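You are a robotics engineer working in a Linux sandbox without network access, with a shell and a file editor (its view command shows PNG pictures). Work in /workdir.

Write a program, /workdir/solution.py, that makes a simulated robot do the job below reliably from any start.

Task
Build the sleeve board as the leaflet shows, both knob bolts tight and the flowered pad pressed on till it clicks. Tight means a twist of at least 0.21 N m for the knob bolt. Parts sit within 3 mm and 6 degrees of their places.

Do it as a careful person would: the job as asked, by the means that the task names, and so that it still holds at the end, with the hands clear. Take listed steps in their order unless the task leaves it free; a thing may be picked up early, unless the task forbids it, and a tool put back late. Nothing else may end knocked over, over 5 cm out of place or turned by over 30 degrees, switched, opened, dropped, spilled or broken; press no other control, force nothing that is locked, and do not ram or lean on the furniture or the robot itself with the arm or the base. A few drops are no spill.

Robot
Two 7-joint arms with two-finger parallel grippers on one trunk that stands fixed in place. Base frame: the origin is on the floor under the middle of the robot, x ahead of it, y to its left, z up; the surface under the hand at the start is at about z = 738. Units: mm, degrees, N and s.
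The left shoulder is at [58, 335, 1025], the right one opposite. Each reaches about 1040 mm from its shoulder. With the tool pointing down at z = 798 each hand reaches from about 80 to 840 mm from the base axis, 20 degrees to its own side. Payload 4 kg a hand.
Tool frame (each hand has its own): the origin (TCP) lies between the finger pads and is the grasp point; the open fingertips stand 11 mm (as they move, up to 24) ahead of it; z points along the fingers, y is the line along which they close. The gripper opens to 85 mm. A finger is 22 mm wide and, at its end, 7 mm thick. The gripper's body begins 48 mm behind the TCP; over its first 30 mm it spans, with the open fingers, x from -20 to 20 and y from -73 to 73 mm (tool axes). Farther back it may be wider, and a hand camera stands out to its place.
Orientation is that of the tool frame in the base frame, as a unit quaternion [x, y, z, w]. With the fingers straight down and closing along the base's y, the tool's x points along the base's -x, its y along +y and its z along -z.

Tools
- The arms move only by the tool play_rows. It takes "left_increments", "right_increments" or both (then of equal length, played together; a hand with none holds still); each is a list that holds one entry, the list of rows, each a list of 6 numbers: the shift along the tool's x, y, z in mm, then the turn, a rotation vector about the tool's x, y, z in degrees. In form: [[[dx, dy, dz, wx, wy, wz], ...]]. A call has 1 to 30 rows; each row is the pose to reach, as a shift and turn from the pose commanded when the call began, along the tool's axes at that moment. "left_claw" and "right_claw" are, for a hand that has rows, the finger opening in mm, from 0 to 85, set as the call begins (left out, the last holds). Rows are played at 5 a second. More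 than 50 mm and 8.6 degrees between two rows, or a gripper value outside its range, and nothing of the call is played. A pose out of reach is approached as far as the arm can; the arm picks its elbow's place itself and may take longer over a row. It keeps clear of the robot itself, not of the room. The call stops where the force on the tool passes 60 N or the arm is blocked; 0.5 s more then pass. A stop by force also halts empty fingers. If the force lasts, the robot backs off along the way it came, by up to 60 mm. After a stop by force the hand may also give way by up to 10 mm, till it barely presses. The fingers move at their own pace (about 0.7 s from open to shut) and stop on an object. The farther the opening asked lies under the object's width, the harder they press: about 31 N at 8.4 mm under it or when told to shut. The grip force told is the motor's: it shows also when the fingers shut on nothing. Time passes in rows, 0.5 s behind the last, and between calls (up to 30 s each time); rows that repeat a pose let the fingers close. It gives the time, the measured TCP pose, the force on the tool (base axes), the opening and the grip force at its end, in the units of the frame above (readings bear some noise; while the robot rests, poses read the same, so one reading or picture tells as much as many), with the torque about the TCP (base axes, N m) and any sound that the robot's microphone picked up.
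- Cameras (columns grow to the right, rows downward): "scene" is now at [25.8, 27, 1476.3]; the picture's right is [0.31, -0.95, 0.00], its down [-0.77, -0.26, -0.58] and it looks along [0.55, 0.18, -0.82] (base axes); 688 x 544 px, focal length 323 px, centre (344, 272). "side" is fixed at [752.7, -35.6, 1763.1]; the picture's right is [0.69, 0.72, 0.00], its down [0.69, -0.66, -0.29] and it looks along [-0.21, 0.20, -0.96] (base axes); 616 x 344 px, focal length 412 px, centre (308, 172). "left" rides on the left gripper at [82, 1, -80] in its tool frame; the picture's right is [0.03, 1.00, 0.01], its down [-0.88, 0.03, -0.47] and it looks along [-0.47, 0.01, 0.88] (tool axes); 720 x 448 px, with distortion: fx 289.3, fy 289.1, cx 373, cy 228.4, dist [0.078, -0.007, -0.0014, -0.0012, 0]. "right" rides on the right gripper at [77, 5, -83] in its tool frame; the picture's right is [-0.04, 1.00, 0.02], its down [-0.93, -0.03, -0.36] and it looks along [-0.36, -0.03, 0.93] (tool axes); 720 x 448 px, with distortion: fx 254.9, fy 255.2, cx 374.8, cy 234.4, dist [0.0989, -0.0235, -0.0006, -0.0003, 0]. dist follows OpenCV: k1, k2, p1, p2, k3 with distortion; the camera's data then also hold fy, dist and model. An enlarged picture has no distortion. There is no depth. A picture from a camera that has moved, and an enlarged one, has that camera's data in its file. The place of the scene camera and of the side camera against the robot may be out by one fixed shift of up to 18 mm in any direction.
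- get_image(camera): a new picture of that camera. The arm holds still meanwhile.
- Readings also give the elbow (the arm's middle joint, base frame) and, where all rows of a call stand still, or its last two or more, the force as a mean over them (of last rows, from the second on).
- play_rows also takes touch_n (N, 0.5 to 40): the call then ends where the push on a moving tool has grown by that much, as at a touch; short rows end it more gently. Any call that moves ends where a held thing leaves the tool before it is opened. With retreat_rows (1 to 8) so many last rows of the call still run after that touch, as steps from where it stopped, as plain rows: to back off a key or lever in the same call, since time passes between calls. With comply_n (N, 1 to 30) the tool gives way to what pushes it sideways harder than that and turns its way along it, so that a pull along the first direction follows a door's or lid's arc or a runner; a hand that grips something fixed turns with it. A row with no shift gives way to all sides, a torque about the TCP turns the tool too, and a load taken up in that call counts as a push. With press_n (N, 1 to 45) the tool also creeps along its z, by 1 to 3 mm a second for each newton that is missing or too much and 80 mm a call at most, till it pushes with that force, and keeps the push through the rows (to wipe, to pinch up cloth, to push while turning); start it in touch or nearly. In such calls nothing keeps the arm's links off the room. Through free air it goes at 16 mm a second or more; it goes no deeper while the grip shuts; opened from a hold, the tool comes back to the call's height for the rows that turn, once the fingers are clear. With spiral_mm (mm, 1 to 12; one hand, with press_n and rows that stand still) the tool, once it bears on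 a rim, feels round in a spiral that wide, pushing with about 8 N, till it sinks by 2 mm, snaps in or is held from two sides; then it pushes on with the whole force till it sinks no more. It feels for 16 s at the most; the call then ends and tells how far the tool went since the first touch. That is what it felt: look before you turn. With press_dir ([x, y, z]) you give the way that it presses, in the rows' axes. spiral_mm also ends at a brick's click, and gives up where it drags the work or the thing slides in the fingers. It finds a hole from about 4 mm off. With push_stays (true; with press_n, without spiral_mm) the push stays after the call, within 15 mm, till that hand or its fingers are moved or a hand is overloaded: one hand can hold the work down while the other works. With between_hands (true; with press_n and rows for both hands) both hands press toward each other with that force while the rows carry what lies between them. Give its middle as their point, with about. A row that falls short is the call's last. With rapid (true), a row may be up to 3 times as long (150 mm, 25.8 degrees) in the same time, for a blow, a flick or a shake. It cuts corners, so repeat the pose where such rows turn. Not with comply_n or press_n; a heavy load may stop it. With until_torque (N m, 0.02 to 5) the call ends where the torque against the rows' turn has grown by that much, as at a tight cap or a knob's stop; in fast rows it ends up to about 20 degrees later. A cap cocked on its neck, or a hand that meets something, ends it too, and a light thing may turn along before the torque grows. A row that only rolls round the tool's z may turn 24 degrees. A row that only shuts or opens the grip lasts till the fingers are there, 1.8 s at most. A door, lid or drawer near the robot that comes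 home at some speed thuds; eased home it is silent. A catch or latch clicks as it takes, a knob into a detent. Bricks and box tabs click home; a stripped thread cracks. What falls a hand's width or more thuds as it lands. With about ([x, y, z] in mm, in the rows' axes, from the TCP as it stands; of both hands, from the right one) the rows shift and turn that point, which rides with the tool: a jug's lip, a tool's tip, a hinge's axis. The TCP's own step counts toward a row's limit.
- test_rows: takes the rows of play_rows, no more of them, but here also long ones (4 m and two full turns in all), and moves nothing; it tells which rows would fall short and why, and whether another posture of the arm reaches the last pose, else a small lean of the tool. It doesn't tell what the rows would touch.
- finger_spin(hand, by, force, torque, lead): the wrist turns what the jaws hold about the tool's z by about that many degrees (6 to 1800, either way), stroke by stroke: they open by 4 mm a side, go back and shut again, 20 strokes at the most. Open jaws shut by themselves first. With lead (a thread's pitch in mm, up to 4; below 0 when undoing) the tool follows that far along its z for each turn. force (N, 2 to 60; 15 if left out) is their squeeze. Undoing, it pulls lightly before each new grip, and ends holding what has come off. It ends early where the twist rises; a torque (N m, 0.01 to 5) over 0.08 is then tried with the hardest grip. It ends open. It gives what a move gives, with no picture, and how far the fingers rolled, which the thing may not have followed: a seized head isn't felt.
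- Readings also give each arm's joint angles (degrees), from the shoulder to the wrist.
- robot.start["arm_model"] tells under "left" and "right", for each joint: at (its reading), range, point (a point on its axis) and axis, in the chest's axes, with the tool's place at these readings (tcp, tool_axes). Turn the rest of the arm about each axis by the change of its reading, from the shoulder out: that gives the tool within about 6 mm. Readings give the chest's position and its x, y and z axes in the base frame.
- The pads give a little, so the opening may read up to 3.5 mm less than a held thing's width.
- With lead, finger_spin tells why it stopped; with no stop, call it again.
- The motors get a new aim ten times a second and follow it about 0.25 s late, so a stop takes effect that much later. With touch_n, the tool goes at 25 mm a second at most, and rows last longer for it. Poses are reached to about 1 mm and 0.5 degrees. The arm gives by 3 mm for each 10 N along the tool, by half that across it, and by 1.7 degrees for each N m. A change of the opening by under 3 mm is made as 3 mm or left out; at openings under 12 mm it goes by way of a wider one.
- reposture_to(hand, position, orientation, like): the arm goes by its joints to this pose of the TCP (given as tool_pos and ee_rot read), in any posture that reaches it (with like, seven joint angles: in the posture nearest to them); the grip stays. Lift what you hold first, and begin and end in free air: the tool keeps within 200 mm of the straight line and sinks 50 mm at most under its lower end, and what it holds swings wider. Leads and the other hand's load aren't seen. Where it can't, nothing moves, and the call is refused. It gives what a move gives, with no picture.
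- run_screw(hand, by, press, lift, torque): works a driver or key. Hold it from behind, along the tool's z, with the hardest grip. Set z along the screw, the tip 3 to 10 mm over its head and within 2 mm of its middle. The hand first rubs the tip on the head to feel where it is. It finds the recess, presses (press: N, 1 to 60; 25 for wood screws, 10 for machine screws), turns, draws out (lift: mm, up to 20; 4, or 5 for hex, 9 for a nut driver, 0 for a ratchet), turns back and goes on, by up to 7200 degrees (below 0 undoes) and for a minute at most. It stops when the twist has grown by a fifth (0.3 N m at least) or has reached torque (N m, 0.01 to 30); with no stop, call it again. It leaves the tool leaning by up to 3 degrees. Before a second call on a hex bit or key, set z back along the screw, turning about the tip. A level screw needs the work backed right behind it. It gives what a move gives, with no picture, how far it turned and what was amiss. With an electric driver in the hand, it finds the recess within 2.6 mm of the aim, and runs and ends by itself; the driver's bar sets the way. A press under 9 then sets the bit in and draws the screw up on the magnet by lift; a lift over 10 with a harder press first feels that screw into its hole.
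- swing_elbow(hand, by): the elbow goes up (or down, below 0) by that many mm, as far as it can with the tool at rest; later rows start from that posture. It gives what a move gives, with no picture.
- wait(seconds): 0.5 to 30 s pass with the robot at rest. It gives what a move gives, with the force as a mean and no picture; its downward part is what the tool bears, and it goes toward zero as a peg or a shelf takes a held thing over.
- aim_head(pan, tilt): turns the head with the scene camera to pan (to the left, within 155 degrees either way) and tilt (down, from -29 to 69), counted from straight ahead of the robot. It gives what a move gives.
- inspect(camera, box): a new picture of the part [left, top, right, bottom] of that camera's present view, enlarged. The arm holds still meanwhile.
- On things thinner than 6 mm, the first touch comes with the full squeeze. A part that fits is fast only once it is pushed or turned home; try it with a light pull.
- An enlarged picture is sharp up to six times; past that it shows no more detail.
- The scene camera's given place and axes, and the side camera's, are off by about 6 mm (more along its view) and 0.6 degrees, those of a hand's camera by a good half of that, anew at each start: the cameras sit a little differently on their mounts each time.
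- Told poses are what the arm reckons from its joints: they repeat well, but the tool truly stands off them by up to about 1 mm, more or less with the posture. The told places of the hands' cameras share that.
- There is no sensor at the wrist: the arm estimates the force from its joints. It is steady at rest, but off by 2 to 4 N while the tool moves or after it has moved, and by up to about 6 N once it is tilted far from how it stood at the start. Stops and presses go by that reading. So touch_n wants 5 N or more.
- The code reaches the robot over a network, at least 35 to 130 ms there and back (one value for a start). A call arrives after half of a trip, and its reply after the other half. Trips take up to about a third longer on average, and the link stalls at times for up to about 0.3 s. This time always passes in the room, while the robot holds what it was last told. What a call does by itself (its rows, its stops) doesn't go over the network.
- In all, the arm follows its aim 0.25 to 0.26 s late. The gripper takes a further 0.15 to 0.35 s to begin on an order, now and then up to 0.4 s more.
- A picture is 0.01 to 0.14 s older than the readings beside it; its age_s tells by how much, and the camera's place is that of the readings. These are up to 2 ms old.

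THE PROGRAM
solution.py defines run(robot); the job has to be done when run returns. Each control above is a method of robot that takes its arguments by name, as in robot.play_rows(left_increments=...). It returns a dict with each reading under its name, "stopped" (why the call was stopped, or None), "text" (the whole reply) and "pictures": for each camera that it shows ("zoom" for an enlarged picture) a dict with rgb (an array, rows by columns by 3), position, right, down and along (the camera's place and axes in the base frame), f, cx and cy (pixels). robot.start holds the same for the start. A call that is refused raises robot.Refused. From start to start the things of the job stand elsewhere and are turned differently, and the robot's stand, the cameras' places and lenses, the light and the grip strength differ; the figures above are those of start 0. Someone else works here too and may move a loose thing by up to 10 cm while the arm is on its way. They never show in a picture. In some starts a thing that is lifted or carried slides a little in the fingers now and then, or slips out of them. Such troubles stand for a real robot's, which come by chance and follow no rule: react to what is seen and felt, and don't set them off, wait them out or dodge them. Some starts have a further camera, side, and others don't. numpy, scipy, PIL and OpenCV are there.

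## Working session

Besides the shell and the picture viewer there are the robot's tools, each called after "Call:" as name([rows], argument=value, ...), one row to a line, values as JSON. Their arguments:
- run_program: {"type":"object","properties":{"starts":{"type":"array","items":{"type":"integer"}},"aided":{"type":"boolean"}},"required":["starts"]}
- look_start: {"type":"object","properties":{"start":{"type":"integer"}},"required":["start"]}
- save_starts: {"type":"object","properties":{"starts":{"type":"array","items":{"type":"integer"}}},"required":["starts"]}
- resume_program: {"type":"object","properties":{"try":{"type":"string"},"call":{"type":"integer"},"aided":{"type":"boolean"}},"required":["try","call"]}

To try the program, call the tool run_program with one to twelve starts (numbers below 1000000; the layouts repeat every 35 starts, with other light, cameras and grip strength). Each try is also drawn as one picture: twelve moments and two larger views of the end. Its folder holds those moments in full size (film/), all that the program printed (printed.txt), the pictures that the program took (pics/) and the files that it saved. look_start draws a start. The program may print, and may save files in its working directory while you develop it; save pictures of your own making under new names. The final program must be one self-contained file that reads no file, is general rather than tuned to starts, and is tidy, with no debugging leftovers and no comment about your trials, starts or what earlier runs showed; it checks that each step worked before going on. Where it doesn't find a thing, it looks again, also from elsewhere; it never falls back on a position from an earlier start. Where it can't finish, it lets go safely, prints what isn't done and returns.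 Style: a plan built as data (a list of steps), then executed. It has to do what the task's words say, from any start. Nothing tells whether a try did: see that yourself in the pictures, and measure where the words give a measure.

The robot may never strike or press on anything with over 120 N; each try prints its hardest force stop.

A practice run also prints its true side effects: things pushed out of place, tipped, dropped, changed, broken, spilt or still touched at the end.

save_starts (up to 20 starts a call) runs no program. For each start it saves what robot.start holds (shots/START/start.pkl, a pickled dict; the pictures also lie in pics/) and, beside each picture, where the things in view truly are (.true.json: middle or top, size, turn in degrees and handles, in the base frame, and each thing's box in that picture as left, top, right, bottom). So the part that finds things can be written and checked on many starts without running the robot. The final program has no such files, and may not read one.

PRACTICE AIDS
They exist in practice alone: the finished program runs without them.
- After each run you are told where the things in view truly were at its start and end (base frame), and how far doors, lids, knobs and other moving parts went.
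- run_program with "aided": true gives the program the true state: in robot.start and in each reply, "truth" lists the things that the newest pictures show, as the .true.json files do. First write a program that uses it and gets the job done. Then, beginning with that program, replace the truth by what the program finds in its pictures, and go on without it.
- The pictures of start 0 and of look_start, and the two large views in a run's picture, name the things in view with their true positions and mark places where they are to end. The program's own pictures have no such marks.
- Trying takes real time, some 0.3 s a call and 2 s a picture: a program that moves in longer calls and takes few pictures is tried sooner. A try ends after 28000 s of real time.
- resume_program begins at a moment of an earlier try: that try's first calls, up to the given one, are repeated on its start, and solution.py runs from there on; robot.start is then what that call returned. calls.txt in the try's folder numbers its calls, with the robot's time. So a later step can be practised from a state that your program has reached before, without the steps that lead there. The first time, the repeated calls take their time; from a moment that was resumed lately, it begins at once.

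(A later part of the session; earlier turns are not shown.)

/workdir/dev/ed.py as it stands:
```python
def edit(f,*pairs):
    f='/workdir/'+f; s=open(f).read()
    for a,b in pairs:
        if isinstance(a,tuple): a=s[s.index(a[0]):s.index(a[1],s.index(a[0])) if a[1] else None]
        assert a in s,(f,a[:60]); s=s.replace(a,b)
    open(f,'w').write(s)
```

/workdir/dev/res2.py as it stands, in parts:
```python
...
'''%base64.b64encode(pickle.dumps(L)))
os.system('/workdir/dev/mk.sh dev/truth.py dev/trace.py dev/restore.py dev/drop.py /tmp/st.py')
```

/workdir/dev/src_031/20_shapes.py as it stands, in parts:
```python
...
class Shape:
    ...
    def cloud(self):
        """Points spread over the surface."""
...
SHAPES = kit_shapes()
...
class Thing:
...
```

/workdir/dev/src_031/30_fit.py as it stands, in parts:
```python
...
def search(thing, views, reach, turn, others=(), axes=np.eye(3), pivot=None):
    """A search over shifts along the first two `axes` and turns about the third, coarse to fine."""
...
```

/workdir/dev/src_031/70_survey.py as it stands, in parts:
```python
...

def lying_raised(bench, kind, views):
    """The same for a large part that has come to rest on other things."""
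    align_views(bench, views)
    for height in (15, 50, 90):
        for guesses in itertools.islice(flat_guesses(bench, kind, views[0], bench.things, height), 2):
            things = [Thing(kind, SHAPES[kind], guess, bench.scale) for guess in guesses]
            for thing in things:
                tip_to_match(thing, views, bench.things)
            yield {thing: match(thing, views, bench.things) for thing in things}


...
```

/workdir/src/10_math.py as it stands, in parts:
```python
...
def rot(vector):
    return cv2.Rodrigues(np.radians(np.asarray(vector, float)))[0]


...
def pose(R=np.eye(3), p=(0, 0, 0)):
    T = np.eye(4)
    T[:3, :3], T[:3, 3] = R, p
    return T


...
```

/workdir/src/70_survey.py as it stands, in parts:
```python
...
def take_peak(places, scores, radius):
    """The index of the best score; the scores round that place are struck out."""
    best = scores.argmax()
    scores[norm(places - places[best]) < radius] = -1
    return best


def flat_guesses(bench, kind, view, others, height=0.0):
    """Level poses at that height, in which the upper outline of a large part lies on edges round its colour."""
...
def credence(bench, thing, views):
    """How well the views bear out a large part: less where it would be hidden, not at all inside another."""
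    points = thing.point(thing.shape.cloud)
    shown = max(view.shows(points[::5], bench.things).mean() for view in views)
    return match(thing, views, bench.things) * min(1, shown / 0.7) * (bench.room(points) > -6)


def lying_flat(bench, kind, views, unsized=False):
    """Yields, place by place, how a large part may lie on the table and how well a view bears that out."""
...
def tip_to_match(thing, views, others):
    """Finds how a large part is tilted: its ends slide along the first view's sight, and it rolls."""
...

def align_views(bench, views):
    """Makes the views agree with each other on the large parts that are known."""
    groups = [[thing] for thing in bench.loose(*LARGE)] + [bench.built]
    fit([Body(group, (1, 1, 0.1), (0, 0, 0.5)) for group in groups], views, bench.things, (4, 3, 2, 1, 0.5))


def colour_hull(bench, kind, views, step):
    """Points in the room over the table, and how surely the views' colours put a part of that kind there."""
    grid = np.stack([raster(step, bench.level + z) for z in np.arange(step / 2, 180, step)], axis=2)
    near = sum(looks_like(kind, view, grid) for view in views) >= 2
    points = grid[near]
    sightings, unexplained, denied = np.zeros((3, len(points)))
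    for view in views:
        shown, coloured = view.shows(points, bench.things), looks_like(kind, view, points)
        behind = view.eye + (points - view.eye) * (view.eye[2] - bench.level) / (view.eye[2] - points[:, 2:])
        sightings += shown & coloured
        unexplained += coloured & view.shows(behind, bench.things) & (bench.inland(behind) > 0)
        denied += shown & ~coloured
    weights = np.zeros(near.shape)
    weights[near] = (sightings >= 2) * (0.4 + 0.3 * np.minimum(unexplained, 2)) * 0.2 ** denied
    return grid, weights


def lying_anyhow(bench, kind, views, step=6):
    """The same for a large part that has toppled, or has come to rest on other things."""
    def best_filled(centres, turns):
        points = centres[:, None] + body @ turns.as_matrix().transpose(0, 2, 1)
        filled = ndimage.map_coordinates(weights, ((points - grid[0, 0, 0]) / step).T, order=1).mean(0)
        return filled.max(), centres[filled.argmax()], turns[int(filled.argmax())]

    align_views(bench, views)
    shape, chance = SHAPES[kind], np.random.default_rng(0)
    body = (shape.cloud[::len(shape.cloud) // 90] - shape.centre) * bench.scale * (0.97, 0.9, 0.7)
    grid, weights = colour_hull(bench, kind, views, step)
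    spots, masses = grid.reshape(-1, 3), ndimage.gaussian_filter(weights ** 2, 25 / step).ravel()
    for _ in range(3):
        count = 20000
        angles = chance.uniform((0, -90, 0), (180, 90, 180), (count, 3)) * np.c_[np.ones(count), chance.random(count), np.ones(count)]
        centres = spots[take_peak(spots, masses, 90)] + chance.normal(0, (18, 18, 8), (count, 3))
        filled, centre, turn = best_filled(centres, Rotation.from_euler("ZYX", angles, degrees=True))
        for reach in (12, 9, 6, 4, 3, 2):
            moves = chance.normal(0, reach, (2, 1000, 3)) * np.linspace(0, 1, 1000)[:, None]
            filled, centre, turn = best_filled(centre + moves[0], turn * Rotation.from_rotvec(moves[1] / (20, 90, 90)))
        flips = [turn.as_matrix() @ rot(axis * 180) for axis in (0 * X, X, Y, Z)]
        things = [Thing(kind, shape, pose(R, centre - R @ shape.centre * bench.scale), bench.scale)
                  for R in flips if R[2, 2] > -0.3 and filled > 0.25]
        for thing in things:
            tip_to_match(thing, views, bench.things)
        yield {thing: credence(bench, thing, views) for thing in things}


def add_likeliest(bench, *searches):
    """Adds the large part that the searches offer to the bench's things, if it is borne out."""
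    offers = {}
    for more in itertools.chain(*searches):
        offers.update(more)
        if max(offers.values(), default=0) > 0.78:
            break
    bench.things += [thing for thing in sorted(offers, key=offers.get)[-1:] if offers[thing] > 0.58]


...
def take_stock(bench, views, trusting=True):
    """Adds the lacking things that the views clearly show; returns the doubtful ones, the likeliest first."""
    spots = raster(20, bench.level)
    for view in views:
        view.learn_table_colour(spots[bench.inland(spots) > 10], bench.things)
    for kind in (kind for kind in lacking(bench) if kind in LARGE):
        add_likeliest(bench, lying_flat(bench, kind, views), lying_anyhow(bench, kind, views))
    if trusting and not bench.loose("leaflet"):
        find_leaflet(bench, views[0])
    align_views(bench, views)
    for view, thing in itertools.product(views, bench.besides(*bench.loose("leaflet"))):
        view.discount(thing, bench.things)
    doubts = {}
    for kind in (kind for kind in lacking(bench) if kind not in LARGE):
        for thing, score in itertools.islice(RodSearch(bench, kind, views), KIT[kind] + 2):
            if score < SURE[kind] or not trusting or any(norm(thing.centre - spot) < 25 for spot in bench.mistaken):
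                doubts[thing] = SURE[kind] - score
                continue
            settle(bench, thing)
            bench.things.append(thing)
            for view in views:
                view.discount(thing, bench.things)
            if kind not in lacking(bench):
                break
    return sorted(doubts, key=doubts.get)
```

```bash
cd /workdir; cat src/72_calibrate.py src/78_measure.py
```

```text
# ---------------------------------------------------------------- looking about

def looking_at(arm, point, yaw, pitch, distance, aside=0):
    """The tool pose that has the point so far ahead of the hand's camera, and so far to its right."""
    R = downward(yaw) @ rot(Y * pitch)
    return pose(R, point - R @ apply(arm.camera.seat, (aside, 0, distance)))


def lookout(bench, arm, point, turn, pitch, distance, aside):
    """A free pose like the one asked for, from which the hand looks down on the point, or None."""
    yaw = heading(point - arm.shoulder) + turn * arm.side
    for more_pitch, way in itertools.product((0, -20, 20), (1, -1)):
        tool = arm.within_reach(looking_at(arm, point, yaw, pitch + more_pitch, distance, way * aside), 705)
        x, y, z = apply(inverse(tool @ arm.camera.seat), point)
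        in_view = abs(x) < 0.8 * z and -0.5 * z < y < 0.2 * z
        if in_view and np.isfinite(arm.strain(tool[None])[0]) and bench.hand_room(arm, tool, 85) > 45:
            return tool
    return None


def go_looking(bench, arm, point, view_from):
    """Takes the hand to a lookout; False if there is none, or no way to it."""
    tool = lookout(bench, arm, point, *view_from)
    way = tool is not None and bench.way_to(arm, tool, 85)
    return bool(way) and not arm.play(way, 85)


def watch_from_aside(bench, arm, point):
    """Brings the hand's camera near the point, to look across the sight of the other one, if it can."""
    busy = bench.rig.other(arm)
    body, sight = busy.body(), unit(point - busy.camera.pose[:3, 3])
    tools = np.array([looking_at(arm, point, *view_from)
                      for view_from in itertools.product(range(0, 360, 15), (-40, -25, -10), (260, 330, 400))])
    eyes = (tools @ arm.camera.seat)[:, :3, 3]
    wrists = arm.to_wrist(tools) + arm.shoulder - busy.to_wrist(busy.tool) - busy.shoulder
    costs = arm.strain(tools) + 2 * (unit(point - eyes) @ sight) ** 2 + norm(point - eyes) / 400
    costs[wrists[:, 1] * arm.side < 220] = np.inf
    for i in costs.argsort()[:np.isfinite(costs).sum()]:
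        hidden = any(thing.hides(eyes[i], point[None], 1)[0] for thing in (body, *bench.loose("leaflet")))
        hand = apply(tools[i], arm.outside(85)[0][::5])
        if not hidden and body.distance(hand).min() > 80 and bench.hand_room(arm, tools[i], 85) > 50:
            way = bench.way_to(arm, tools[i], 85)
            if way:
                arm.play(way, 85)
                return


def views_of(bench, points, margin):
    """Enlarged pictures of the points from every camera that has a free sight of some of them."""
    points = np.atleast_2d(points)
    cameras = (bench.rig.head, *(arm.camera for arm in bench.rig.arms))
    return [camera.look(points, margin) for camera in cameras if camera.sees(points)]


def overview(bench, with_hands=True):
    """Sharp views of the whole table, with the arms out of the way."""
    rig = bench.rig
    for arm in rig.arms:
        bench.rest(arm)
    find_table(bench, rig.head.look())
    spots = raster(30, bench.level)
    table = spots[bench.inland(spots) > 0]
    views = [rig.head.mosaic(table)]
    find_table(bench, views[0])
    for arm in rig.arms if with_hands else ():
        arm.set_fingers(85)
        views.append(arm.camera.mosaic(box((260, 900), (-520 * arm.side, 420 * arm.side), [bench.level]), (2, 2)))
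    return views


def closer_looks(bench, point, distance):
    """Takes the nearer hand's camera to two sides of a point, and yields it there."""
    arm = bench.rig.nearest(point)
    bench.rest(bench.rig.other(arm))
    for turns in ((-35, -10, -70), (35, 10, 70)):
        if any(go_looking(bench, arm, point, (turn, 35, distance, -0.38 * distance * np.sign(turn))) for turn in turns):
            yield arm.camera


def resolve(bench, doubtful):
    """Looks at doubtful things from near by, and adds those that are really there."""
    for thing in doubtful:
        if thing.kind in lacking(bench):
            points = some_points(thing)
            views = [camera.look(points, 35) for camera in closer_looks(bench, thing.centre, 220)]
            if views and bench.rig.head.sees(points):
                views.append(bench.rig.head.look(points, 35))
            if len(views) > 1 and locate(bench, thing, views) and bench.room(thing.centre[None], table=False) > -0.5:
                bench.things.append(thing)


def relocate_work(bench, view):
    """Finds the plank again with all that sits on it."""
    deck, others, before = bench.deck, bench.besides(*bench.built), bench.deck.pose
    best = 0, before
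    for guess in itertools.chain([before], *flat_guesses(bench, deck.kind, view, others, before[2, 3] - bench.level)):
        if best[0] < 0.78 and guess[:3, 0] @ before[:3, 0] > 0:     # its two ends may look alike
            bench.move_work(deck, guess)
            copy = deck.at(guess)
            search(copy, [view], 8, 3, bench.besides(deck))
            bench.move_work(deck, copy.pose)
            fit([Body(bench.built, (5, 5, 0), (0, 0, 2))], [view], others, (3, 2, 1, 0.5), slack=0)
            quality = np.mean([match(part, [view], bench.things) for part in (bench.plank, deck)])
            best = max(best, (quality, deck.pose), key=lambda entry: entry[0])
    bench.move_work(deck, best[1])
    if best[0] < 0.5:
        raise Trouble("the plank is not to be seen")


def survey(bench):
    """Finds all loose things anew, looking from nearer by for those that do not show at once."""
    views = overview(bench)
    bench.things = bench.built + bench.loose("leaflet")
    relocate_work(bench, views[0])
    resolve(bench, take_stock(bench, views))
    for region in box((450, 720), (-330, -30, 270, 500), [bench.level]):
        if set(lacking(bench)) - {"stand"} and bench.inland(region) > -60:
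            area = region + box((-150, 150), (-150, 150), [0])
            views = [camera.mosaic(area, (2, 2)) for camera in closer_looks(bench, region, 290)]
            resolve(bench, take_stock(bench, views, trusting=False)[:2] if views else [])


# ---------------------------------------------------------------- measuring the cameras' true places

CALIBRATION_VIEWS = ((-5, 25, 380, 0), (-100, 10, 220, 40), (-60, -15, 260, -110), (-30, 20, 230, 130),
                     (10, 25, 230, -130), (35, -10, 260, 110), (65, 25, 210, 0), (100, -5, 230, -40))


def calibrate_hand(bench, arm, sized):
    """Looks at a part from several sides; that gives its place and the camera's seat, and also
    the kit's scale and the table's height, unless they are known (`sized`).

    Returns the part as first believed and as measured.
    """
    def lookouts(thing, spot):
        return sum(lookout(bench, arm, thing.point(spot), *view_from) is not None for view_from in CALIBRATION_VIEWS)

    spots = {"plank": (60, 0, PLANK_H), "stand": (0, 0, 30), "board": (60, 0, BOARD_H)}
    rough = max(bench.loose(*spots), key=lambda thing: lookouts(thing, spots[thing.kind]) + (thing.kind == "plank")
                - norm(thing.point(spots[thing.kind]) - arm.shoulder) / 200)
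    thing, spot, others = rough.at(rough.pose), np.array(spots[rough.kind]), bench.besides(rough)
    arm.camera.correction = np.eye(4)
    sightings = {}
    for view_from in CALIBRATION_VIEWS:
        if go_looking(bench, arm, thing.point(spot), view_from):
            view = arm.camera.look(thing.point(spot), 100 if sightings else 190)
            copy = register(thing, view, 24 if sightings else 64, others * bool(sightings))
            if match(copy, [view]) > 0.6:
                thing = thing if sightings else copy
                sightings[view] = apply(inverse(view.pose), copy.point(spot)) / copy.scale
    while True:
        if len(sightings) < 4:
            raise Trouble(f"the {arm.name} camera does not find the {thing.kind}")
        views = list(sightings)
        rows = np.vstack([np.c_[view.told[:3, :3], view.told[:3, :3] @ sightings[view], -np.eye(3)] for view in views])
        eyes = np.ravel([-view.told[:3, 3] for view in views])
        trust = np.array([0.15, 0.15, 0.15, 2000 * sized, 0, 0, 3 * sized])
        expected = 0, 0, 0, bench.scale, 0, 0, bench.level + spot[2] * bench.scale
        answer = np.linalg.lstsq(np.vstack([rows, np.diag(trust)]), np.r_[eyes, trust * expected], rcond=None)[0]
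        misses = norm((rows @ answer - eyes).reshape(-1, 3))
        if misses.max() < 5:
            break
        del sightings[views[misses.argmax()]]
    thing.scale = answer[3]
    thing.pose = flat(*answer[4:], heading(thing.pose[:3, 0])) @ pose(p=-spot * thing.scale)
    for view in views:
        view.pose = view.told @ pose(p=answer[:3])
    fit([Body([thing], (5, 5, 0.2 if sized else 5), (0, 0, 1))], views, (), (3.5, 2.5, 1.5, 1, 0.6, 0.4, 0.3),
        scale=0.0005 if sized else 0.02, mount=(5, 0.4))
    if match(thing, views) < 0.6:
        raise Trouble(f"the pictures of the {thing.kind} disagree")
    seats = [inverse(view.told) @ view.pose for view in views]
    arm.camera.correction = pose(rot(np.mean([rotvec(T) for T in seats], axis=0)), np.mean(seats, axis=0)[:3, 3])
    if not sized:
        bench.level, bench.scale = thing.pose[2, 3], thing.scale
    bench.rest(arm)
    return rough, thing


def calibrate_head(bench, view, measured):
    """Finds the scene camera's true place from the parts that the hands' cameras have measured."""
    rough, exact = next(iter(measured.items()))
    before, growth = inverse(flat(*rough.pose[:3, 3], heading(rough.pose[:3, 0]))), exact.scale / rough.scale

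    def corrected(T):
        return exact.pose @ pose((before @ T)[:3, :3], (before @ T)[:3, 3] * growth)

    view.pose, bodies = corrected(view.pose), []
    for thing in bench.loose(*LARGE):
        T = measured[thing].pose if thing in measured else corrected(thing.pose)
        thing.pose, thing.scale = flat(*T[:2, 3], bench.level, heading(T[:3, 0])), bench.scale
        bodies.append(Body([thing], (0.05, 0.05, 0.05), (0, 0, 0.02)) if thing in measured
                      else Body([thing], (5, 5, 0.05), (0, 0, 1)))
    fit(bodies, [view], (), (5, 4, 3, 2, 1, 0.6, 0.4), mount=(10, 0.7))
    if np.mean([match(thing, [view]) for thing in bench.loose(*LARGE)]) < 0.6:
        raise Trouble("the scene camera's picture disagrees with those of the hands")
    bench.rig.head.correction = inverse(view.told) @ view.pose


def get_bearings(bench):
    """Finds the table and the large parts, and measures them and the cameras against each other."""
    rig = bench.rig
    bench.things, bench.plank, rig.head.correction = [], None, np.eye(4)
    rig.face_table()
    view = overview(bench, with_hands=False)[0]
    for kind in LARGE:
        add_likeliest(bench, lying_flat(bench, kind, [view], unsized=not bench.things))
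        bench.scale = bench.things[0].scale if bench.things else bench.scale
    if not bench.loose("plank"):
        raise Trouble("the plank is not to be seen")
    find_leaflet(bench, view)
    first, measured = rig.nearest(bench.loose("plank")[0].point(X * 60)), {}
    for arm in (first, rig.other(first)):
        measured.setdefault(*calibrate_hand(bench, arm, sized=bool(measured)))
    calibrate_head(bench, view, measured)
    bench.things = bench.loose(*LARGE)
    bench.plank = bench.loose("plank")[0]


# ---------------------------------------------------------------- measuring from near by

KNOB_TURNS = np.array([pose(rot(Z * angle)) for angle in range(0, 72, 12)])     # it has five lobes
DROOPS = [turned(np.eye(4), Y * angle, X * 140) for angle in (0, 1.5, 3, 4.5, 6)]     # of a board that is not home


def some_points(thing):
    return thing.point(thing.shape.cloud[::len(thing.shape.cloud) // 40 + 1])


def borne_out(bench, thing, views):
    return match(thing, views, bench.things) > {"bolt": 0.33, "pad": 0.58}.get(thing.kind, 0.5)


def turn_knob_to_match(bench, bolt, views):
    bolt.pose = max(bolt.pose @ KNOB_TURNS, key=lambda T: match(bolt.at(T), views, bench.besides(bolt)))


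def seek_rod(bench, thing, views, reaches, held=False):
    """Moves a round part to where it fits best near by, in any attitude."""
    rods, axis = RodSearch(bench, thing.kind, views, held), thing.pose[:3, 2]
    thing.pose = rods.refine(thing.pose[:3, 3] + axis * rods.middle, axis, bench.besides(thing), reaches)[0].pose
    if thing.kind == "bolt":
        turn_knob_to_match(bench, thing, views)


def locate(bench, thing, views):
    """Measures a loose thing anew near where it was last seen; False if it is not there."""
    if thing.shape.is_round:
        seek_rod(bench, thing, views, (5, 4, 3) * thing.lies + (2.5, 1.8, 1.2, 0.8))
    else:
        best_pose(thing, views, [thing.pose @ pose(p=X * along) for along in spread(60, 2)], 3, bench.things)
    rolling = 20 * (thing.kind == "bolt")
    if settle(bench, thing) if thing.shape.is_round else thing.tilt < 1:
        search(thing, views, 3 if thing.shape.is_round else 6, 6, bench.things)
        body = Body([thing], (4, 4, 0.1), (rolling * thing.lies, 0, 3), rot(Z * heading(thing.pose[:3, 2])))
    else:
        body = Body([thing], (3, 3, 3), (4, 4, 3 + rolling), thing.pose[:3, :3])
    fit([body], views, bench.things, (2.5, 1.5, 1, 0.6, 0.4))
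    if not thing.shape.is_round and not borne_out(bench, thing, views):
        tipped = thing.at(thing.pose)
        tip_to_match(tipped, views, bench.besides(thing))
        if match(tipped, views, bench.besides(thing)) > 0.65:
            thing.pose = tipped.pose
    return borne_out(bench, thing, views)


def examine(bench, thing):
    believed = thing.centre
    if not locate(bench, thing, views_of(bench, some_points(thing), 30)):
        bench.mistaken.append(believed)
        raise Trouble(f"the {thing.kind} is not where it was seen")


def follow_work(bench, views):
    """Measures where the work stands now; it must be near where it was."""
    deck, others = bench.deck.at(bench.deck.pose), bench.besides(bench.deck)
    search(deck, views, 7, 2, others)
    if match(deck, views, others) > match(bench.deck, views, others) + 0.1:
        bench.move_work(bench.deck, deck.pose)
    fit([Body(bench.built, (3, 3, 0), (0, 0, 1))], views, bench.things, (3, 2, 1.2, 0.7))
    if not any(borne_out(bench, part, views) for part in (bench.deck, bench.plank)):
        raise Trouble("the work is not where it was seen")


def fit_with_work(bench, body, views):
    """Fits a body together with the parts of the work, each of which has a little play."""
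    parts = [Body([part], (0.4, 0.4, 0), (0, 0, 0.15 * (not part.shape.is_round)))
             for part in bench.built if part not in body.things]
    fit([body, *parts], views, bench.things, (2, 1.2, 0.8, 0.5, 0.3))


def measure_grip(bench, arm, point):
    """Sees how the held thing sits in the fingers, and where the work stands below it."""
    held, axes = arm.held, arm.tool[:3, :3]
    points = some_points(held)
    views = views_of(bench, np.vstack([points[norm((points - point)[:, :2]) < 130], point]), 35)
    follow_work(bench, views)
    pads = apply(arm.tool, Z * (fingertip(arm.opening) - 6))
    believed, results = held.pose, []
    for reach in (0, 4, 10):
        held.pose = believed
        if reach:
            search(held, views, reach, 2 * reach, bench.things, axes.T[[2, 0, 1]], pads)
        if held.kind == "bolt":
            seek_rod(bench, held, views, (2.5, 1.8, 1.2, 0.8)[3 * (not reach):], held=True)
        fit_with_work(bench, Body([held], (2, 0.5, 2), (1, 3, 1), axes, pads), views)
        results.append((match(held, views, bench.things), held.pose))
        if results[-1][0] > 0.8:
            break
    held.pose = max(results, key=lambda result: result[0])[1]
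    if not borne_out(bench, held, views):
        raise Trouble(f"the {held.kind} does not sit in the fingers as it should")
    arm.grip = inverse(arm.tool) @ held.pose


def measure_seated(bench, seat):
    """Measures a part on the work; True if it is in its seat, though perhaps not yet home."""
    part = bench.seated.pop(seat)
    try:
        heights = [bench.on_work(seat.x, z) for z in np.arange(seat.home, min(seat.mouth, seat.release + 7), 0.7)]
        poses = [spun(T, part.pose)[0] if part.shape.is_round else T for T in heights]
        part.pose = poses[len(poses) // 2]
        views = views_of(bench, some_points(part), 35)
        follow_work(bench, views)
        results = []
        turns = {"bolt": KNOB_TURNS, "board": DROOPS}.get(part.kind, [np.eye(4)])
        for band, turn in itertools.product(np.array_split(poses, len(poses) // 12 + 1), turns):
            part.pose = band[0] @ turn
            best_pose(part, views, band @ turn, 1.0, bench.things)
            results.append((search(part, views, 4, 0, bench.things), part.pose))
        part.pose = max(results, key=lambda result: result[0])[1]
        play = 0.1 if part.kind == "washer" else 1.0
        fit_with_work(bench, Body([part], (1.5, 1.5, 2 * play), (play, play, 10 if part.kind == "bolt" else 1)), views)
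        miss = norm((part.pose - bench.on_work(seat.x, 0))[:2, 3])
        return borne_out(bench, part, views) and miss < (5 if part.kind in ("bolt", "pad") else 3) and part.tilt < 10
    finally:
        bench.seated[seat] = part


def confirm_seated(bench, seat):
    """Has a part that is not in its seat count as loose again."""
    point = bench.on_work(seat.x, seat.mouth)[:3, 3]
    for arm in bench.rig.arms:
        if apart(arm.tool, arm.watch) < 10:
            watch_from_aside(bench, arm, point)
    if not (measure_seated(bench, seat) or measure_seated(bench, seat)):
        del bench.seated[seat]
        raise Trouble(f"the {seat.kind} is not in its place")
```

```bash
cd /workdir; cat src/80_handling.py src/90_job.py
```

```text
# ---------------------------------------------------------------- taking, setting down, pushing

TOUCH = 6.0   # N


def lower(arm, goal):
    """Goes to the goal slowly; True if something was touched before it."""
    free = arm.force[2]
    for _ in range(3):     # the force reading wanders, so a stop with no load behind it does not count
        if not arm.line_to(goal, 4.5, touch_n=TOUCH):
            return False
        if arm.force[2] > free + 4:
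            break
    return True


def from_under(deck, arm):
    """The level move that draws the held thing out from under the deck, as far as it lies there."""
    side = np.sign(deck.local(arm.tool[:3, 3])[1])
    x, y, z = deck.local(arm.held.point(arm.held.shape.cloud)).T
    under = (z < -5) & (x > deck.shape.low[0]) & (x < deck.shape.high[0] + 5) & (np.abs(y) < 48)
    return deck.pose[:3, 1] * side * np.max(deck.shape.high[1] - side * y[under], initial=0)


def pick(bench, thing, goals, makeshift=False):
    """Takes the thing up with a grasp that suits one of the goals; None if a close look leaves none."""
    hover = None
    for _ in range(4):
        transfer = best_transfer(bench, thing, goals, makeshift)
        if not transfer:
            return None
        arm, grasp = transfer.arm, transfer.grasp
        rise = max(bench.level + 95 - grasp.tool[2, 3], 40)
        if hover is not None and apart(arm.tool, shifted(grasp.tool, Z * rise)) < 70:
            break
        hover = arm.within_reach(shifted(grasp.tool, Z * rise))
        bench.rest(bench.rig.other(arm))
        bench.travel(arm, hover, max(transfer.opening, 60))
        examine(bench, thing)
    else:
        raise Trouble(f"the {thing.kind} does not keep still")
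    bench.grasps_tried.append(grasp.tool)
    arm.line_to(shifted(grasp.tool, Z * 30), opening=transfer.opening, touch_n=2 * TOUCH)
    if lower(arm, shifted(grasp.tool, Z * 2)):
        raise Trouble(f"the fingers met something on their way to the {thing.kind}")
    arm.centre_on(grasp.tool, 0.5)
    if bench.hand_room(arm, grasp.tool, grasp.width, [thing]) < 0.5:     # a thin thing: feel for the ground
        if push(arm, 5, 3) > 4.2:     # the board's free end gives way
            arm.centre_on(shifted(grasp.tool, -Z * 0.7), 0.4)
    arm.set_fingers(0)
    if not -4.5 < arm.opening - grasp.width < 3:
        raise Trouble(f"the fingers missed the {thing.kind}")
    arm.held, arm.grip = thing, inverse(arm.tool) @ grasp.tool @ grasp.grip
    arm.grip[1] = grasp.grip[1]
    arm.grip[:3, :3] = Rotation.from_matrix(arm.grip[:3, :3]).as_matrix()
    aside = from_under(bench.deck, arm)
    arm.taken_at = shifted(arm.tool, aside)
    moves = [Z * 2, Z * 5, *np.linspace(Z * 10, Z * 18 + aside, int(norm(aside) / 8) + 2), Z * 28 + aside, Z * 40 + aside]
    arm.play([arm.within_reach(shifted(arm.tool, move)) for move in moves])
    return transfer


def let_go(arm):
    arm.held = None
    if arm.read("gripper_force") > 5:
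        arm.set_fingers(arm.opening + 14)
    arm.rise(40)


def set_down(bench, arm, tool):
    bench.travel(arm, arm.within_reach(shifted(tool, Z * 35)))
    lower(arm, tool)
    let_go(arm)


def push(arm, depth, force, home=np.inf):
    """Pushes straight down till the tool has sunk by `depth` or bears `force`, then eases off.

    Beyond `home`, it is enough that the force rises steeply.
    The arm bends sideways under the load; each step is aimed so as to make up for that.
    Returns how far the tool got.
    """
    start, rest, free = arm.tool[:3, 3], arm.force, 0
    for _ in range(70):
        sunk, load = start[2] - arm.tool[2, 3], arm.force - rest
        if sunk > home:
            force = min(force, load[2] + 18)
        if sunk > depth - 0.5 or load[2] > force:
            break
        free = (free + 1) * (load[2] < 2.5)
        drift = (start - arm.tool[:3, 3]) * (1, 1, 0)
        ahead = -Z * min(1.5 if free < 7 else 4, depth - sunk) if free else -arm.give() @ Z * 4.5
        held_back = norm(load[:2]) > 4 and drift @ load < 0
        if arm.play([shifted(arm.tool, ahead + (0 if held_back else 0.7) * drift)] * 2):
            break
    sunk = max(sunk, start[2] - arm.tool[2, 3])
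    arm.shift(arm.give() @ Z * max(arm.force[2] - rest[2] - 2, 0))
    return sunk


def fingertips_on(bench, arm, thing, local, opening=0, sink=0.01, pitches=(0, 15, -15, 30, -30), onward=(0, 0, 0)):
    """The cost and the tool pose with which a hand best brings its fingertips to a point of a thing."""
    angles = list(itertools.product(heading(arm.tool[:3, 0]) + np.arange(0, 360, 15), pitches))
    tools = np.array([pinch(thing.point(local), yaw, pitch, 0, sink, opening) for yaw, pitch in angles])
    costs = np.maximum(arm.strain(pose(p=Z * 10) @ tools), arm.strain(pose(p=onward) @ tools))
    costs += [abs(pitch) / 20 + apart(tool, arm.tool) / 2000 for (_, pitch), tool in zip(angles, tools)]
    for i in costs.argsort()[:np.isfinite(costs).sum()]:
        if all(bench.hand_room(arm, tool, opening, [thing]) > 2 for tool in (tools[i], shifted(tools[i], onward))):
            return costs[i], tools[i]
    return np.inf, None


def point_at(bench, thing, local, onward=(0, 0, 0)):
    """Brings shut fingers just over a point of a thing; returns the arm and the tool's pose at the touch."""
    cost, tool, arm = min(((*fingertips_on(bench, arm, thing, local, onward=onward), arm) for arm in bench.rig.arms),
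                          key=lambda choice: choice[0])
    if np.isinf(cost):
        raise Trouble(f"no hand reaches the {thing.kind} to press on it")
    bench.rest(bench.rig.other(arm))
    bench.travel(arm, arm.within_reach(shifted(tool, Z * 25)))
    arm.set_fingers(0)
    if lower(arm, shifted(tool, Z * 3)):
        arm.shift(Z * 5)
    arm.centre_on(shifted(tool, Z * (arm.tool[2, 3] - tool[2, 3])), 0.7)
    return arm, tool


def drag(bench, thing, local, by):
    """Draws a flat thing over the table with the fingertips on a point of its top."""
    examine(bench, thing)
    arm = point_at(bench, thing, local, by)[0]
    push(arm, 10, 4)
    arm.shift(-arm.give() @ Z * 7)
    arm.shift(by, 4)
    arm.rise(30)
    thing.pose = shifted(thing.pose, by)
    search(thing, views_of(bench, some_points(thing), 40), 24, 18, bench.things)


def press(bench, part, local, home, force):
    """Presses a point of a part down to the height `home`; returns how far above that it stayed."""
    arm, tool = point_at(bench, part, local)
    way = arm.tool[2, 3] - tool[2, 3] + part.point(local)[2] - home
    sunk = push(arm, way + 6, force, way)
    arm.rise(22 + sunk)
    return way - sunk


# ---------------------------------------------------------------- fitting the parts

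@dataclass(frozen=True)
class Seat:
    """A part's place along the work, and the heights of its origin on its way in."""
    kind: str
    x: float
    mouth: float        # it first meets the work
    caught: float       # it has found its way in
    release: float      # from here on it may be let go
    home: float


LOWER_DOWELS = [Seat("dowel", x, 18, 15.8, 12, 4) for x in DOWEL_HOLES]
RISER = Seat("riser", 0, 44, 35, 20, 18)
UPPER_DOWELS = [Seat("dowel", x, 78, 75.5, 71, 51.5) for x in DOWEL_HOLES]
BOARD = Seat("board", 0, 92, 87, 80, 78)
WASHERS = [Seat("washer", x, 98, 103, 97, 94) for x in BOLT_HOLES]
BOLTS = [Seat("bolt", x, 97, 55, 18, 7) for x in BOLT_HOLES]
PAD = Seat("pad", 0, 102, 100, 98, 94)
SEATS = [*LOWER_DOWELS, RISER, *UPPER_DOWELS, BOARD, *WASHERS, *BOLTS, PAD]

SETTING_FORCE = {"dowel": 18, "riser": 20, "board": 28, "washer": 5, "bolt": 9, "pad": 12}     # N
PRESSING = {"dowel": ((0, 0, DOWEL_H), 50), "riser": ((77.5, 0, RISER_H), 40), "board": ((90, 0, BOARD_H), 45)}
DRAGGING = {"board": (133, 0, BOARD_H), "pad": (200, 0, PAD_H)}
AIMS = [np.zeros(3), *(0.9 * towards(angle) for angle in (90, 210, 330))]     # off the seat, push by push
TIGHT = 0.4     # N m


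def goals_for(bench, seat):
    goal = bench.on_work(seat.x, seat.release)
    return lambda thing_pose: spun(goal, thing_pose) if SHAPES[seat.kind].is_round else [goal]


def effort(bench, thing, seat):
    transfer = best_transfer(bench, thing, goals_for(bench, seat))
    return transfer.cost if transfer else np.inf


def lay_aside(bench, thing, limit=np.inf):
    """Sets out to move the thing to where it is fitted with less effort than `limit`; False if it cannot be."""
    seat = next(seat for seat in SEATS if seat.kind == thing.kind and seat not in bench.seated)
    goals = stopover(bench, thing, goals_for(bench, seat), limit)
    transfer = goals and pick(bench, thing, goals, makeshift=True)
    if transfer:
        set_down(bench, transfer.arm, transfer.goal @ inverse(transfer.arm.grip))
        thing.pose = laid_level(thing, bench.level).pose
    return bool(goals)


def draw_clear(bench, thing):
    """Draws a flat part that is hemmed in to where it has more room; False if it cannot be."""
    def room(by):
        points = thing.point(thing.shape.cloud[::3]) + by
        return min(bench.room(points, but=[thing], table=False), bench.inland(points).min())

    if thing.kind not in DRAGGING or thing.centre[2] > bench.level + 15:
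        return False
    moves = [length * towards(angle) for length in (45, 70) for angle in range(0, 360, 20)]
    moves = [by for by in moves if all(room(by * share) > min(room(0) - 1, 8) for share in (0.2, 0.4, 0.7))]
    by = max(moves, key=lambda by: room(by) - 0.1 * norm(by), default=0)
    if room(by) < room(0) + 10:
        return False
    drag(bench, thing, DRAGGING[thing.kind], by)
    return True


def in_the_way(bench, thing, seat):
    """The small parts that rest on the thing or stand where it is to go."""
    lifted = [(thing.at(shifted(thing.pose, Z * z)), -0.5) for z in range(6, 50, 10)]
    lowered = [(thing.at(bench.on_work(seat.x, seat.home + z)), 5) for z in range(0, 50, 10)]
    return [other for other in bench.loose(*CYLINDERS) if other is not thing and any(
        ghost.distance(other.point(other.shape.cloud)).min() < margin for ghost, margin in lifted + lowered)]


def fetch(bench, seat):
    """Takes up the handiest part for a seat, after clearing its way and moving it to hand."""
    def rank(thing):
        on_work = bench.plank.distance(some_points(thing)).min() < 5
        return min(effort(bench, thing, seat), 6) + 4 * len(in_the_way(bench, thing, seat)) - 3 * on_work

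    if not bench.loose(seat.kind):
        raise Trouble(f"no {seat.kind} is to be seen")
    for _ in range(8):
        thing = min(bench.loose(seat.kind), key=rank)
        if any(lay_aside(bench, other) for other in in_the_way(bench, thing, seat)):
            continue
        cost = effort(bench, thing, seat)
        if cost > 2.6 and lay_aside(bench, thing, cost - 1):
            continue
        if np.isinf(cost) and not draw_clear(bench, thing):
            break
        transfer = pick(bench, thing, goals_for(bench, seat))
        if transfer:
            return transfer
    raise Trouble(f"no hand can take the {seat.kind} as it lies")


def try_entering(bench, arm, seat, widening):
    """Lines the held part up over its seat and feels for the way in; True if it has found it."""
    def tool_at(z, off):
        target = shifted(bench.on_work(seat.x, z), off)
        return (spun(target, part.pose)[0] if part.shape.is_round else target) @ inverse(arm.grip)

    def height():
        return (part.pose[2, 3] - bench.level) / bench.scale

    part, force, off = arm.held, SETTING_FORCE[seat.kind], np.zeros(3)
    middle = np.mean({"riser": DOWEL_HOLES, "board": DOWEL_HOLES, "pad": STUDS}.get(seat.kind, 0))
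    for gap in (8, 2.5):
        measure_grip(bench, arm, bench.on_work(seat.x + middle, seat.mouth)[:3, 3])
        if seat in BOLTS:     # its tip goes into the washer and draws that over the hole
            off = (bench.seated[WASHERS[BOLTS.index(seat)]].pose - bench.on_work(seat.x, 0))[:3, 3] * (1, 1, 0)
        lower(arm, tool_at(seat.mouth + gap, off))
    point = apply(arm.grip, X * middle)
    if seat in BOLTS:
        arm.centre_on(tool_at(height(), off), point=point)
        depth = height() - seat.mouth + 2
        if push(arm, depth, force) < depth - 0.5:
            arm.back_off(0.7)
    for aim in AIMS:
        arm.centre_on(tool_at(height(), widening * aim), point=point)
        start = height()
        if start - push(arm, (start - seat.release + 2) * bench.scale, force) / bench.scale < seat.caught:
            return True
        arm.back_off(0.7)
    arm.rise(seat.mouth + 10 - height(), 4)
    return False


def bring(bench, seat):
    """Fetches a part and sets it into its seat, where it is not there yet, and sees that it stays."""
    if seat not in bench.seated:
        transfer = fetch(bench, seat)
        arm, part = transfer.arm, transfer.arm.held
        above = shifted(transfer.goal, Z * (seat.mouth - seat.release + 22)) @ inverse(arm.grip)
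        bench.travel(arm, arm.within_reach(above))
        watch_from_aside(bench, bench.rig.other(arm), part.centre * (1, 1, 0) + Z * (part.pose[2, 3] - 15))
        bench.rig.sounds.clear()
        try:
            if not any(try_entering(bench, arm, seat, widening) for widening in (1, -1.3, 1.8, -2.2)):
                raise Trouble(f"the {seat.kind} does not go in")
        except Trouble:
            if arm.held:     # one that slipped out just here may well have dropped into its seat
                raise
        let_go(arm)
        bench.seated[seat] = part
    confirm_seated(bench, seat)


def press_down(bench, seat, local, force):
    """Presses a seated part towards home; returns how far above that it stayed, by touch."""
    return press(bench, bench.seated[seat], local, bench.on_work(0, seat.home + local[2])[2, 3], force)


def mark_home(bench, seat):
    part = bench.seated[seat]
    T = bench.on_work(seat.x, 0) if part.shape.is_round else part.pose
    part.pose = flat(*T[:2, 3], bench.level + seat.home * bench.scale, heading(T[:3, 0]))


def press_in(bench, seat):
    bring(bench, seat)
    if not -4 < press_down(bench, seat, *PRESSING[seat.kind]) < 1.2:
        raise Trouble(f"the {seat.kind} has not gone home")
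    mark_home(bench, seat)


def snap_on(bench, seat):
    """Presses the pad on over each stud; it has to click and to lie flat."""
    def clicked():
        return any(word in sound for sound in bench.rig.sounds for word in ("snap", "click"))

    bring(bench, seat)
    gaps = [press_down(bench, seat, (x, 0, PAD_H), 30 if clicked() else 48) for x in (np.mean(STUDS), *STUDS)]
    if not clicked() or max(gaps[1:]) > 1.5:
        raise Trouble("the pad has not clicked on")
    mark_home(bench, seat)


# ---------------------------------------------------------------- tightening the bolts

def steadying(bench, arm, board):
    """The cost and the pose for a hand to hold the board's free end, clear of the hand on the knobs."""
    angles = list(itertools.product((225, 250, 305), (0, 180), spread(45, 15)))
    tools = np.array([board.pose @ pinch(np.array([x, 0, 8]) * board.scale, yaw, pitch, 0, 10, 48)
                      for x, yaw, pitch in angles])
    best = np.inf, None
    for tool, strain in zip(tools, arm.strain(pose(p=Z * 20) @ tools)):
        points = apply(tool, arm.outside(70)[0])
        leeway = min(norm((points - board.point((x, 0, 0)))[:, :2]).min() for x in BOLT_HOLES)
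        cost = strain + max(0, 175 - leeway) / 40 + angle_between(tool[:3, 2], -Z) / 200
        if leeway > 130 and cost < best[0] and bench.hand_room(arm, tool, 70, [board]) > 8:
            best = cost, tool
    return best


def hold_work(bench):
    """Grips the board with one hand, so that the work cannot turn along; returns the other hand."""
    def cost(arm):
        knobs = max(fingertips_on(bench, bench.rig.other(arm), bench.seated[seat], KNOB, 29, 5, [0])[0] for seat in BOLTS)
        return knobs + steadying(bench, arm, board)[0] - 3 * arm.side * board.pose[1, 0]

    board = bench.seated[BOARD]
    helper = min(bench.rig.arms, key=cost)
    if np.isinf(cost(helper)):
        raise Trouble("the hands do not reach the knobs and the board")
    bench.rest(bench.rig.other(helper))
    grip = inverse(board.pose) @ steadying(bench, helper, board)[1]
    bench.travel(helper, helper.within_reach(shifted(board.pose @ grip, Z * 40)), 70)
    follow_work(bench, views_of(bench, some_points(board), 20))
    if lower(helper, board.pose @ grip):
        raise Trouble("the fingers met something on their way to the board")
    helper.centre_on(board.pose @ grip, 0.5)
    helper.set_fingers(0)
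    if helper.opening < 30:
        raise Trouble("the fingers missed the board")
    return bench.rig.other(helper)


def screw_down(bench, arm, seat):
    """Turns a knob till the twist has reached TIGHT and the knob is seen to bear on its washer."""
    def on_knob():
        tool = fingertips_on(bench, arm, bolt, KNOB, 29, 5, [0])[1]
        if tool is None:
            raise Trouble("the hand does not reach the knob")
        return tool

    def spin(by, torque):
        return bench.rig.call("finger_spin", hand=arm.name, by=by, force=25, torque=torque, lead=1.0)["stopped"] or ""

    bolt, tight = bench.seated[seat], False
    for _ in range(9):
        bench.travel(arm, arm.within_reach(shifted(on_knob(), Z * 30)), 50)
        measure_seated(bench, seat)
        if tight and bolt.pose[2, 3] < bench.on_work(0, seat.home + 1.5)[2, 3]:
            return
        tool = on_knob()
        if lower(arm, tool):
            raise Trouble("the fingers met something on their way to the knob")
        arm.centre_on(tool)
        tight = "torque asked" in spin(1800, TIGHT)
        if tight:
            spin(60, 1.25 * TIGHT)
        arm.rise(30)
    raise Trouble("the bolt does not get tight")


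def tighten(bench, *seats):
    arm = hold_work(bench)
    for seat in seats:
        screw_down(bench, arm, seat)
    let_go(bench.rig.other(arm))


# ---------------------------------------------------------------- the plan

def clear_hands(bench):
    """Puts back what is held, lets go of the work and takes both hands to the sides."""
    for arm in bench.rig.arms:
        if not arm.held and apart(arm.tool, arm.watch) > 10:
            let_go(arm)
    for arm in sorted(bench.rig.arms, key=lambda arm: bool(arm.held)):
        if arm.held:
            set_down(bench, arm, arm.taken_at)
        bench.rest(arm)


def recover(bench):
    """After a mishap: frees the hands and sees anew where everything is."""
    clear_hands(bench)
    if bench.plank:
        survey(bench)
    for seat, part in list(bench.seated.items()):
        uncovered = bench.room(part.point([Z * (part.shape.high[2] + 1)]), but=[part]) > 0
        if seat.kind in ("dowel", "washer") and uncovered:
            confirm_seated(bench, seat)


@dataclass(eq=False)
class Step:
    text: str
    action: callable
    seats: tuple = ()


PLAN = [
    Step("measure the table and the cameras", get_bearings),
    Step("find the parts", survey),
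    Step("press the first dowel into the plank", press_in, (LOWER_DOWELS[0],)),
    Step("press the second dowel into the plank", press_in, (LOWER_DOWELS[1],)),
    Step("set the riser on the dowels", press_in, (RISER,)),
    Step("press the first dowel into the riser", press_in, (UPPER_DOWELS[0],)),
    Step("press the second dowel into the riser", press_in, (UPPER_DOWELS[1],)),
    Step("set the board on the dowels", press_in, (BOARD,)),
    Step("lay the first washer on its hole", bring, (WASHERS[0],)),
    Step("lay the second washer on its hole", bring, (WASHERS[1],)),
    Step("put the first knob bolt in", bring, (BOLTS[0],)),
    Step("put the second knob bolt in", bring, (BOLTS[1],)),
    Step("tighten both knob bolts", tighten, tuple(BOLTS)),
    Step("press the pad on till it clicks", snap_on, (PAD,)),
    Step("take the hands clear", clear_hands),
]
TRIES = 7       # for each step
MISHAPS = (Trouble, ArithmeticError, LookupError, RuntimeError, ValueError, cv2.error)


def execute(bench, plan):
    """Carries the steps out in their order; returns those that are not done."""
    done, failures, upset = set(), dict.fromkeys(plan, 0), False
    while True:
        done = {step for step in done if all(seat in bench.seated for seat in step.seats)}
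        pending = [step for step in plan if step not in done]
        if not pending or failures[pending[0]] >= TRIES:
            return pending
        step = pending[0]
        try:
            if upset:
                recover(bench)
            upset = False
            step.action(bench, *step.seats)
            done.add(step)
        except MISHAPS as mishap:
            print(f"{step.text}: {mishap}")
            failures[step] += 1
            upset = True


def run(robot):
    bench = Bench(Rig(robot))
    pending = execute(bench, PLAN)
    if pending:
        try:
            clear_hands(bench)
            pending = pending[:-1]
        except MISHAPS as mishap:
            print(f"{PLAN[-1].text}: {mishap}")
    print("Not done: " + "; ".join(step.text for step in pending) if pending else "The sleeve board is built.")
```

```bash
cd /workdir; cat > /tmp/e.py <<'EOF'
import sys; sys.path.insert(0,'/workdir/dev')
from ed import edit
edit('src/70_survey.py',
('''def colour_hull(bench, kind, views, step):''',
'''def lying_raised(bench, kind, views):
    """Like lying_flat, for a large part that has come to rest on other things, nearly level."""
    align_views(bench, views)
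    for height in (15, 50, 90):
        for guesses in itertools.islice(flat_guesses(bench, kind, views[0], bench.things, height), 2):
            yield tipped(bench, kind, guesses, views)


def colour_hull(bench, kind, views, step):'''),
('''def align_views(bench, views):''',
'''def tipped(bench, kind, guesses, views):
    things = [Thing(kind, SHAPES[kind], guess, bench.scale) for guess in guesses]
    for thing in things:
        tip_to_match(thing, views, bench.things)
    return {thing: credence(bench, thing, views) for thing in things}


def align_views(bench, views):'''),
('''    """The same for a large part that has toppled, or has come to rest on other things."""''',
'''    """Like lying_flat, for a large part that has toppled or leans on other things."""'''),
(('''    align_views(bench, views)
    shape, chance = SHAPES[kind]''','''def add_likeliest'''),
'''    shape, chance, count = SHAPES[kind], np.random.default_rng(0), 20000
    body = (shape.cloud[::len(shape.cloud) // 90] - shape.centre) * bench.scale * (0.97, 0.9, 0.7)
    grid, weights = colour_hull(bench, kind, views, step)
    spots, masses = grid.reshape(-1, 3), ndimage.gaussian_filter(weights ** 2, 25 / step).ravel()
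    flips = [rot(X * roll) @ rot(Z * yaw) for roll in range(0, 360, 90 if kind == "riser" else 180) for yaw in (0, 180)]
    for _ in range(3):
        angles = chance.uniform((0, -90, 0), (180, 90, 180), (count, 3))
        angles[:, 1] *= chance.random(count)
        centres = spots[take_peak(spots, masses, 90)] + chance.normal(0, (18, 18, 8), (count, 3))
        filled, centre, turn = best_filled(centres, Rotation.from_euler("ZYX", angles, degrees=True))
        for reach in (12, 9, 6, 4, 3, 2):
            moves = chance.normal(0, reach, (2, 1000, 3)) * np.linspace(0, 1, 1000)[:, None]
            filled, centre, turn = best_filled(centre + moves[0], turn * Rotation.from_rotvec(moves[1] / (20, 90, 90)))
        guesses = [pose(R, centre - R @ shape.centre * bench.scale) for R in turn.as_matrix() @ flips if R[2, 2] > -0.3]
        yield tipped(bench, kind, guesses if filled > 0.25 else [], views)


'''),
('''        add_likeliest(bench, lying_flat(bench, kind, views), lying_anyhow(bench, kind, views))''',
'''        add_likeliest(bench, *(search(bench, kind, views) for search in (lying_flat, lying_raised, lying_anyhow)))'''),
)
EOF
cat dev/ed.py; python3 /tmp/e.py; sed -n 150,215p src/70_survey.py
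```

```text
def edit(f,*pairs):
    f='/workdir/'+f; s=open(f).read()
    for a,b in pairs:
        if isinstance(a,tuple): a=s[s.index(a[0]):s.index(a[1],s.index(a[0])) if a[1] else None]
        assert a in s,(f,a[:60]); s=s.replace(a,b)
    open(f,'w').write(s)
def tipped(bench, kind, guesses, views):
    things = [Thing(kind, SHAPES[kind], guess, bench.scale) for guess in guesses]
    for thing in things:
        tip_to_match(thing, views, bench.things)
    return {thing: credence(bench, thing, views) for thing in things}


def align_views(bench, views):
    """Makes the views agree with each other on the large parts that are known."""
    groups = [[thing] for thing in bench.loose(*LARGE)] + [bench.built]
    fit([Body(group, (1, 1, 0.1), (0, 0, 0.5)) for group in groups], views, bench.things, (4, 3, 2, 1, 0.5))


def lying_raised(bench, kind, views):
    """Like lying_flat, for a large part that has come to rest on other things, nearly level."""
    align_views(bench, views)
    for height in (15, 50, 90):
        for guesses in itertools.islice(flat_guesses(bench, kind, views[0], bench.things, height), 2):
            yield tipped(bench, kind, guesses, views)


def colour_hull(bench, kind, views, step):
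    """Points in the room over the table, and how surely the views' colours put a part of that kind there."""
    grid = np.stack([raster(step, bench.level + z) for z in np.arange(step / 2, 180, step)], axis=2)
    near = sum(looks_like(kind, view, grid) for view in views) >= 2
    points = grid[near]
    sightings, unexplained, denied = np.zeros((3, len(points)))
    for view in views:
        shown, coloured = view.shows(points, bench.things), looks_like(kind, view, points)
        behind = view.eye + (points - view.eye) * (view.eye[2] - bench.level) / (view.eye[2] - points[:, 2:])
        sightings += shown & coloured
        unexplained += coloured & view.shows(behind, bench.things) & (bench.inland(behind) > 0)
        denied += shown & ~coloured
    weights = np.zeros(near.shape)
    weights[near] = (sightings >= 2) * (0.4 + 0.3 * np.minimum(unexplained, 2)) * 0.2 ** denied
    return grid, weights


def lying_anyhow(bench, kind, views, step=6):
    """Like lying_flat, for a large part that has toppled or leans on other things."""
    def best_filled(centres, turns):
        points = centres[:, None] + body @ turns.as_matrix().transpose(0, 2, 1)
        filled = ndimage.map_coordinates(weights, ((points - grid[0, 0, 0]) / step).T, order=1).mean(0)
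        return filled.max(), centres[filled.argmax()], turns[int(filled.argmax())]

    shape, chance, count = SHAPES[kind], np.random.default_rng(0), 20000
    body = (shape.cloud[::len(shape.cloud) // 90] - shape.centre) * bench.scale * (0.97, 0.9, 0.7)
    grid, weights = colour_hull(bench, kind, views, step)
    spots, masses = grid.reshape(-1, 3), ndimage.gaussian_filter(weights ** 2, 25 / step).ravel()
    flips = [rot(X * roll) @ rot(Z * yaw) for roll in range(0, 360, 90 if kind == "riser" else 180) for yaw in (0, 180)]
    for _ in range(3):
        angles = chance.uniform((0, -90, 0), (180, 90, 180), (count, 3))
        angles[:, 1] *= chance.random(count)
        centres = spots[take_peak(spots, masses, 90)] + chance.normal(0, (18, 18, 8), (count, 3))
        filled, centre, turn = best_filled(centres, Rotation.from_euler("ZYX", angles, degrees=True))
        for reach in (12, 9, 6, 4, 3, 2):
            moves = chance.normal(0, reach, (2, 1000, 3)) * np.linspace(0, 1, 1000)[:, None]
            filled, centre, turn = best_filled(centre + moves[0], turn * Rotation.from_rotvec(moves[1] / (20, 90, 90)))
        guesses = [pose(R, centre - R @ shape.centre * bench.scale) for R in turn.as_matrix() @ flips if R[2, 2] > -0.3]
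        yield tipped(bench, kind, guesses if filled > 0.25 else [], views)


def add_likeliest(bench, *searches):
    """Adds the large part that the searches offer to the bench's things, if it is borne out."""
    offers = {}
    for more in itertools.chain(*searches):
```

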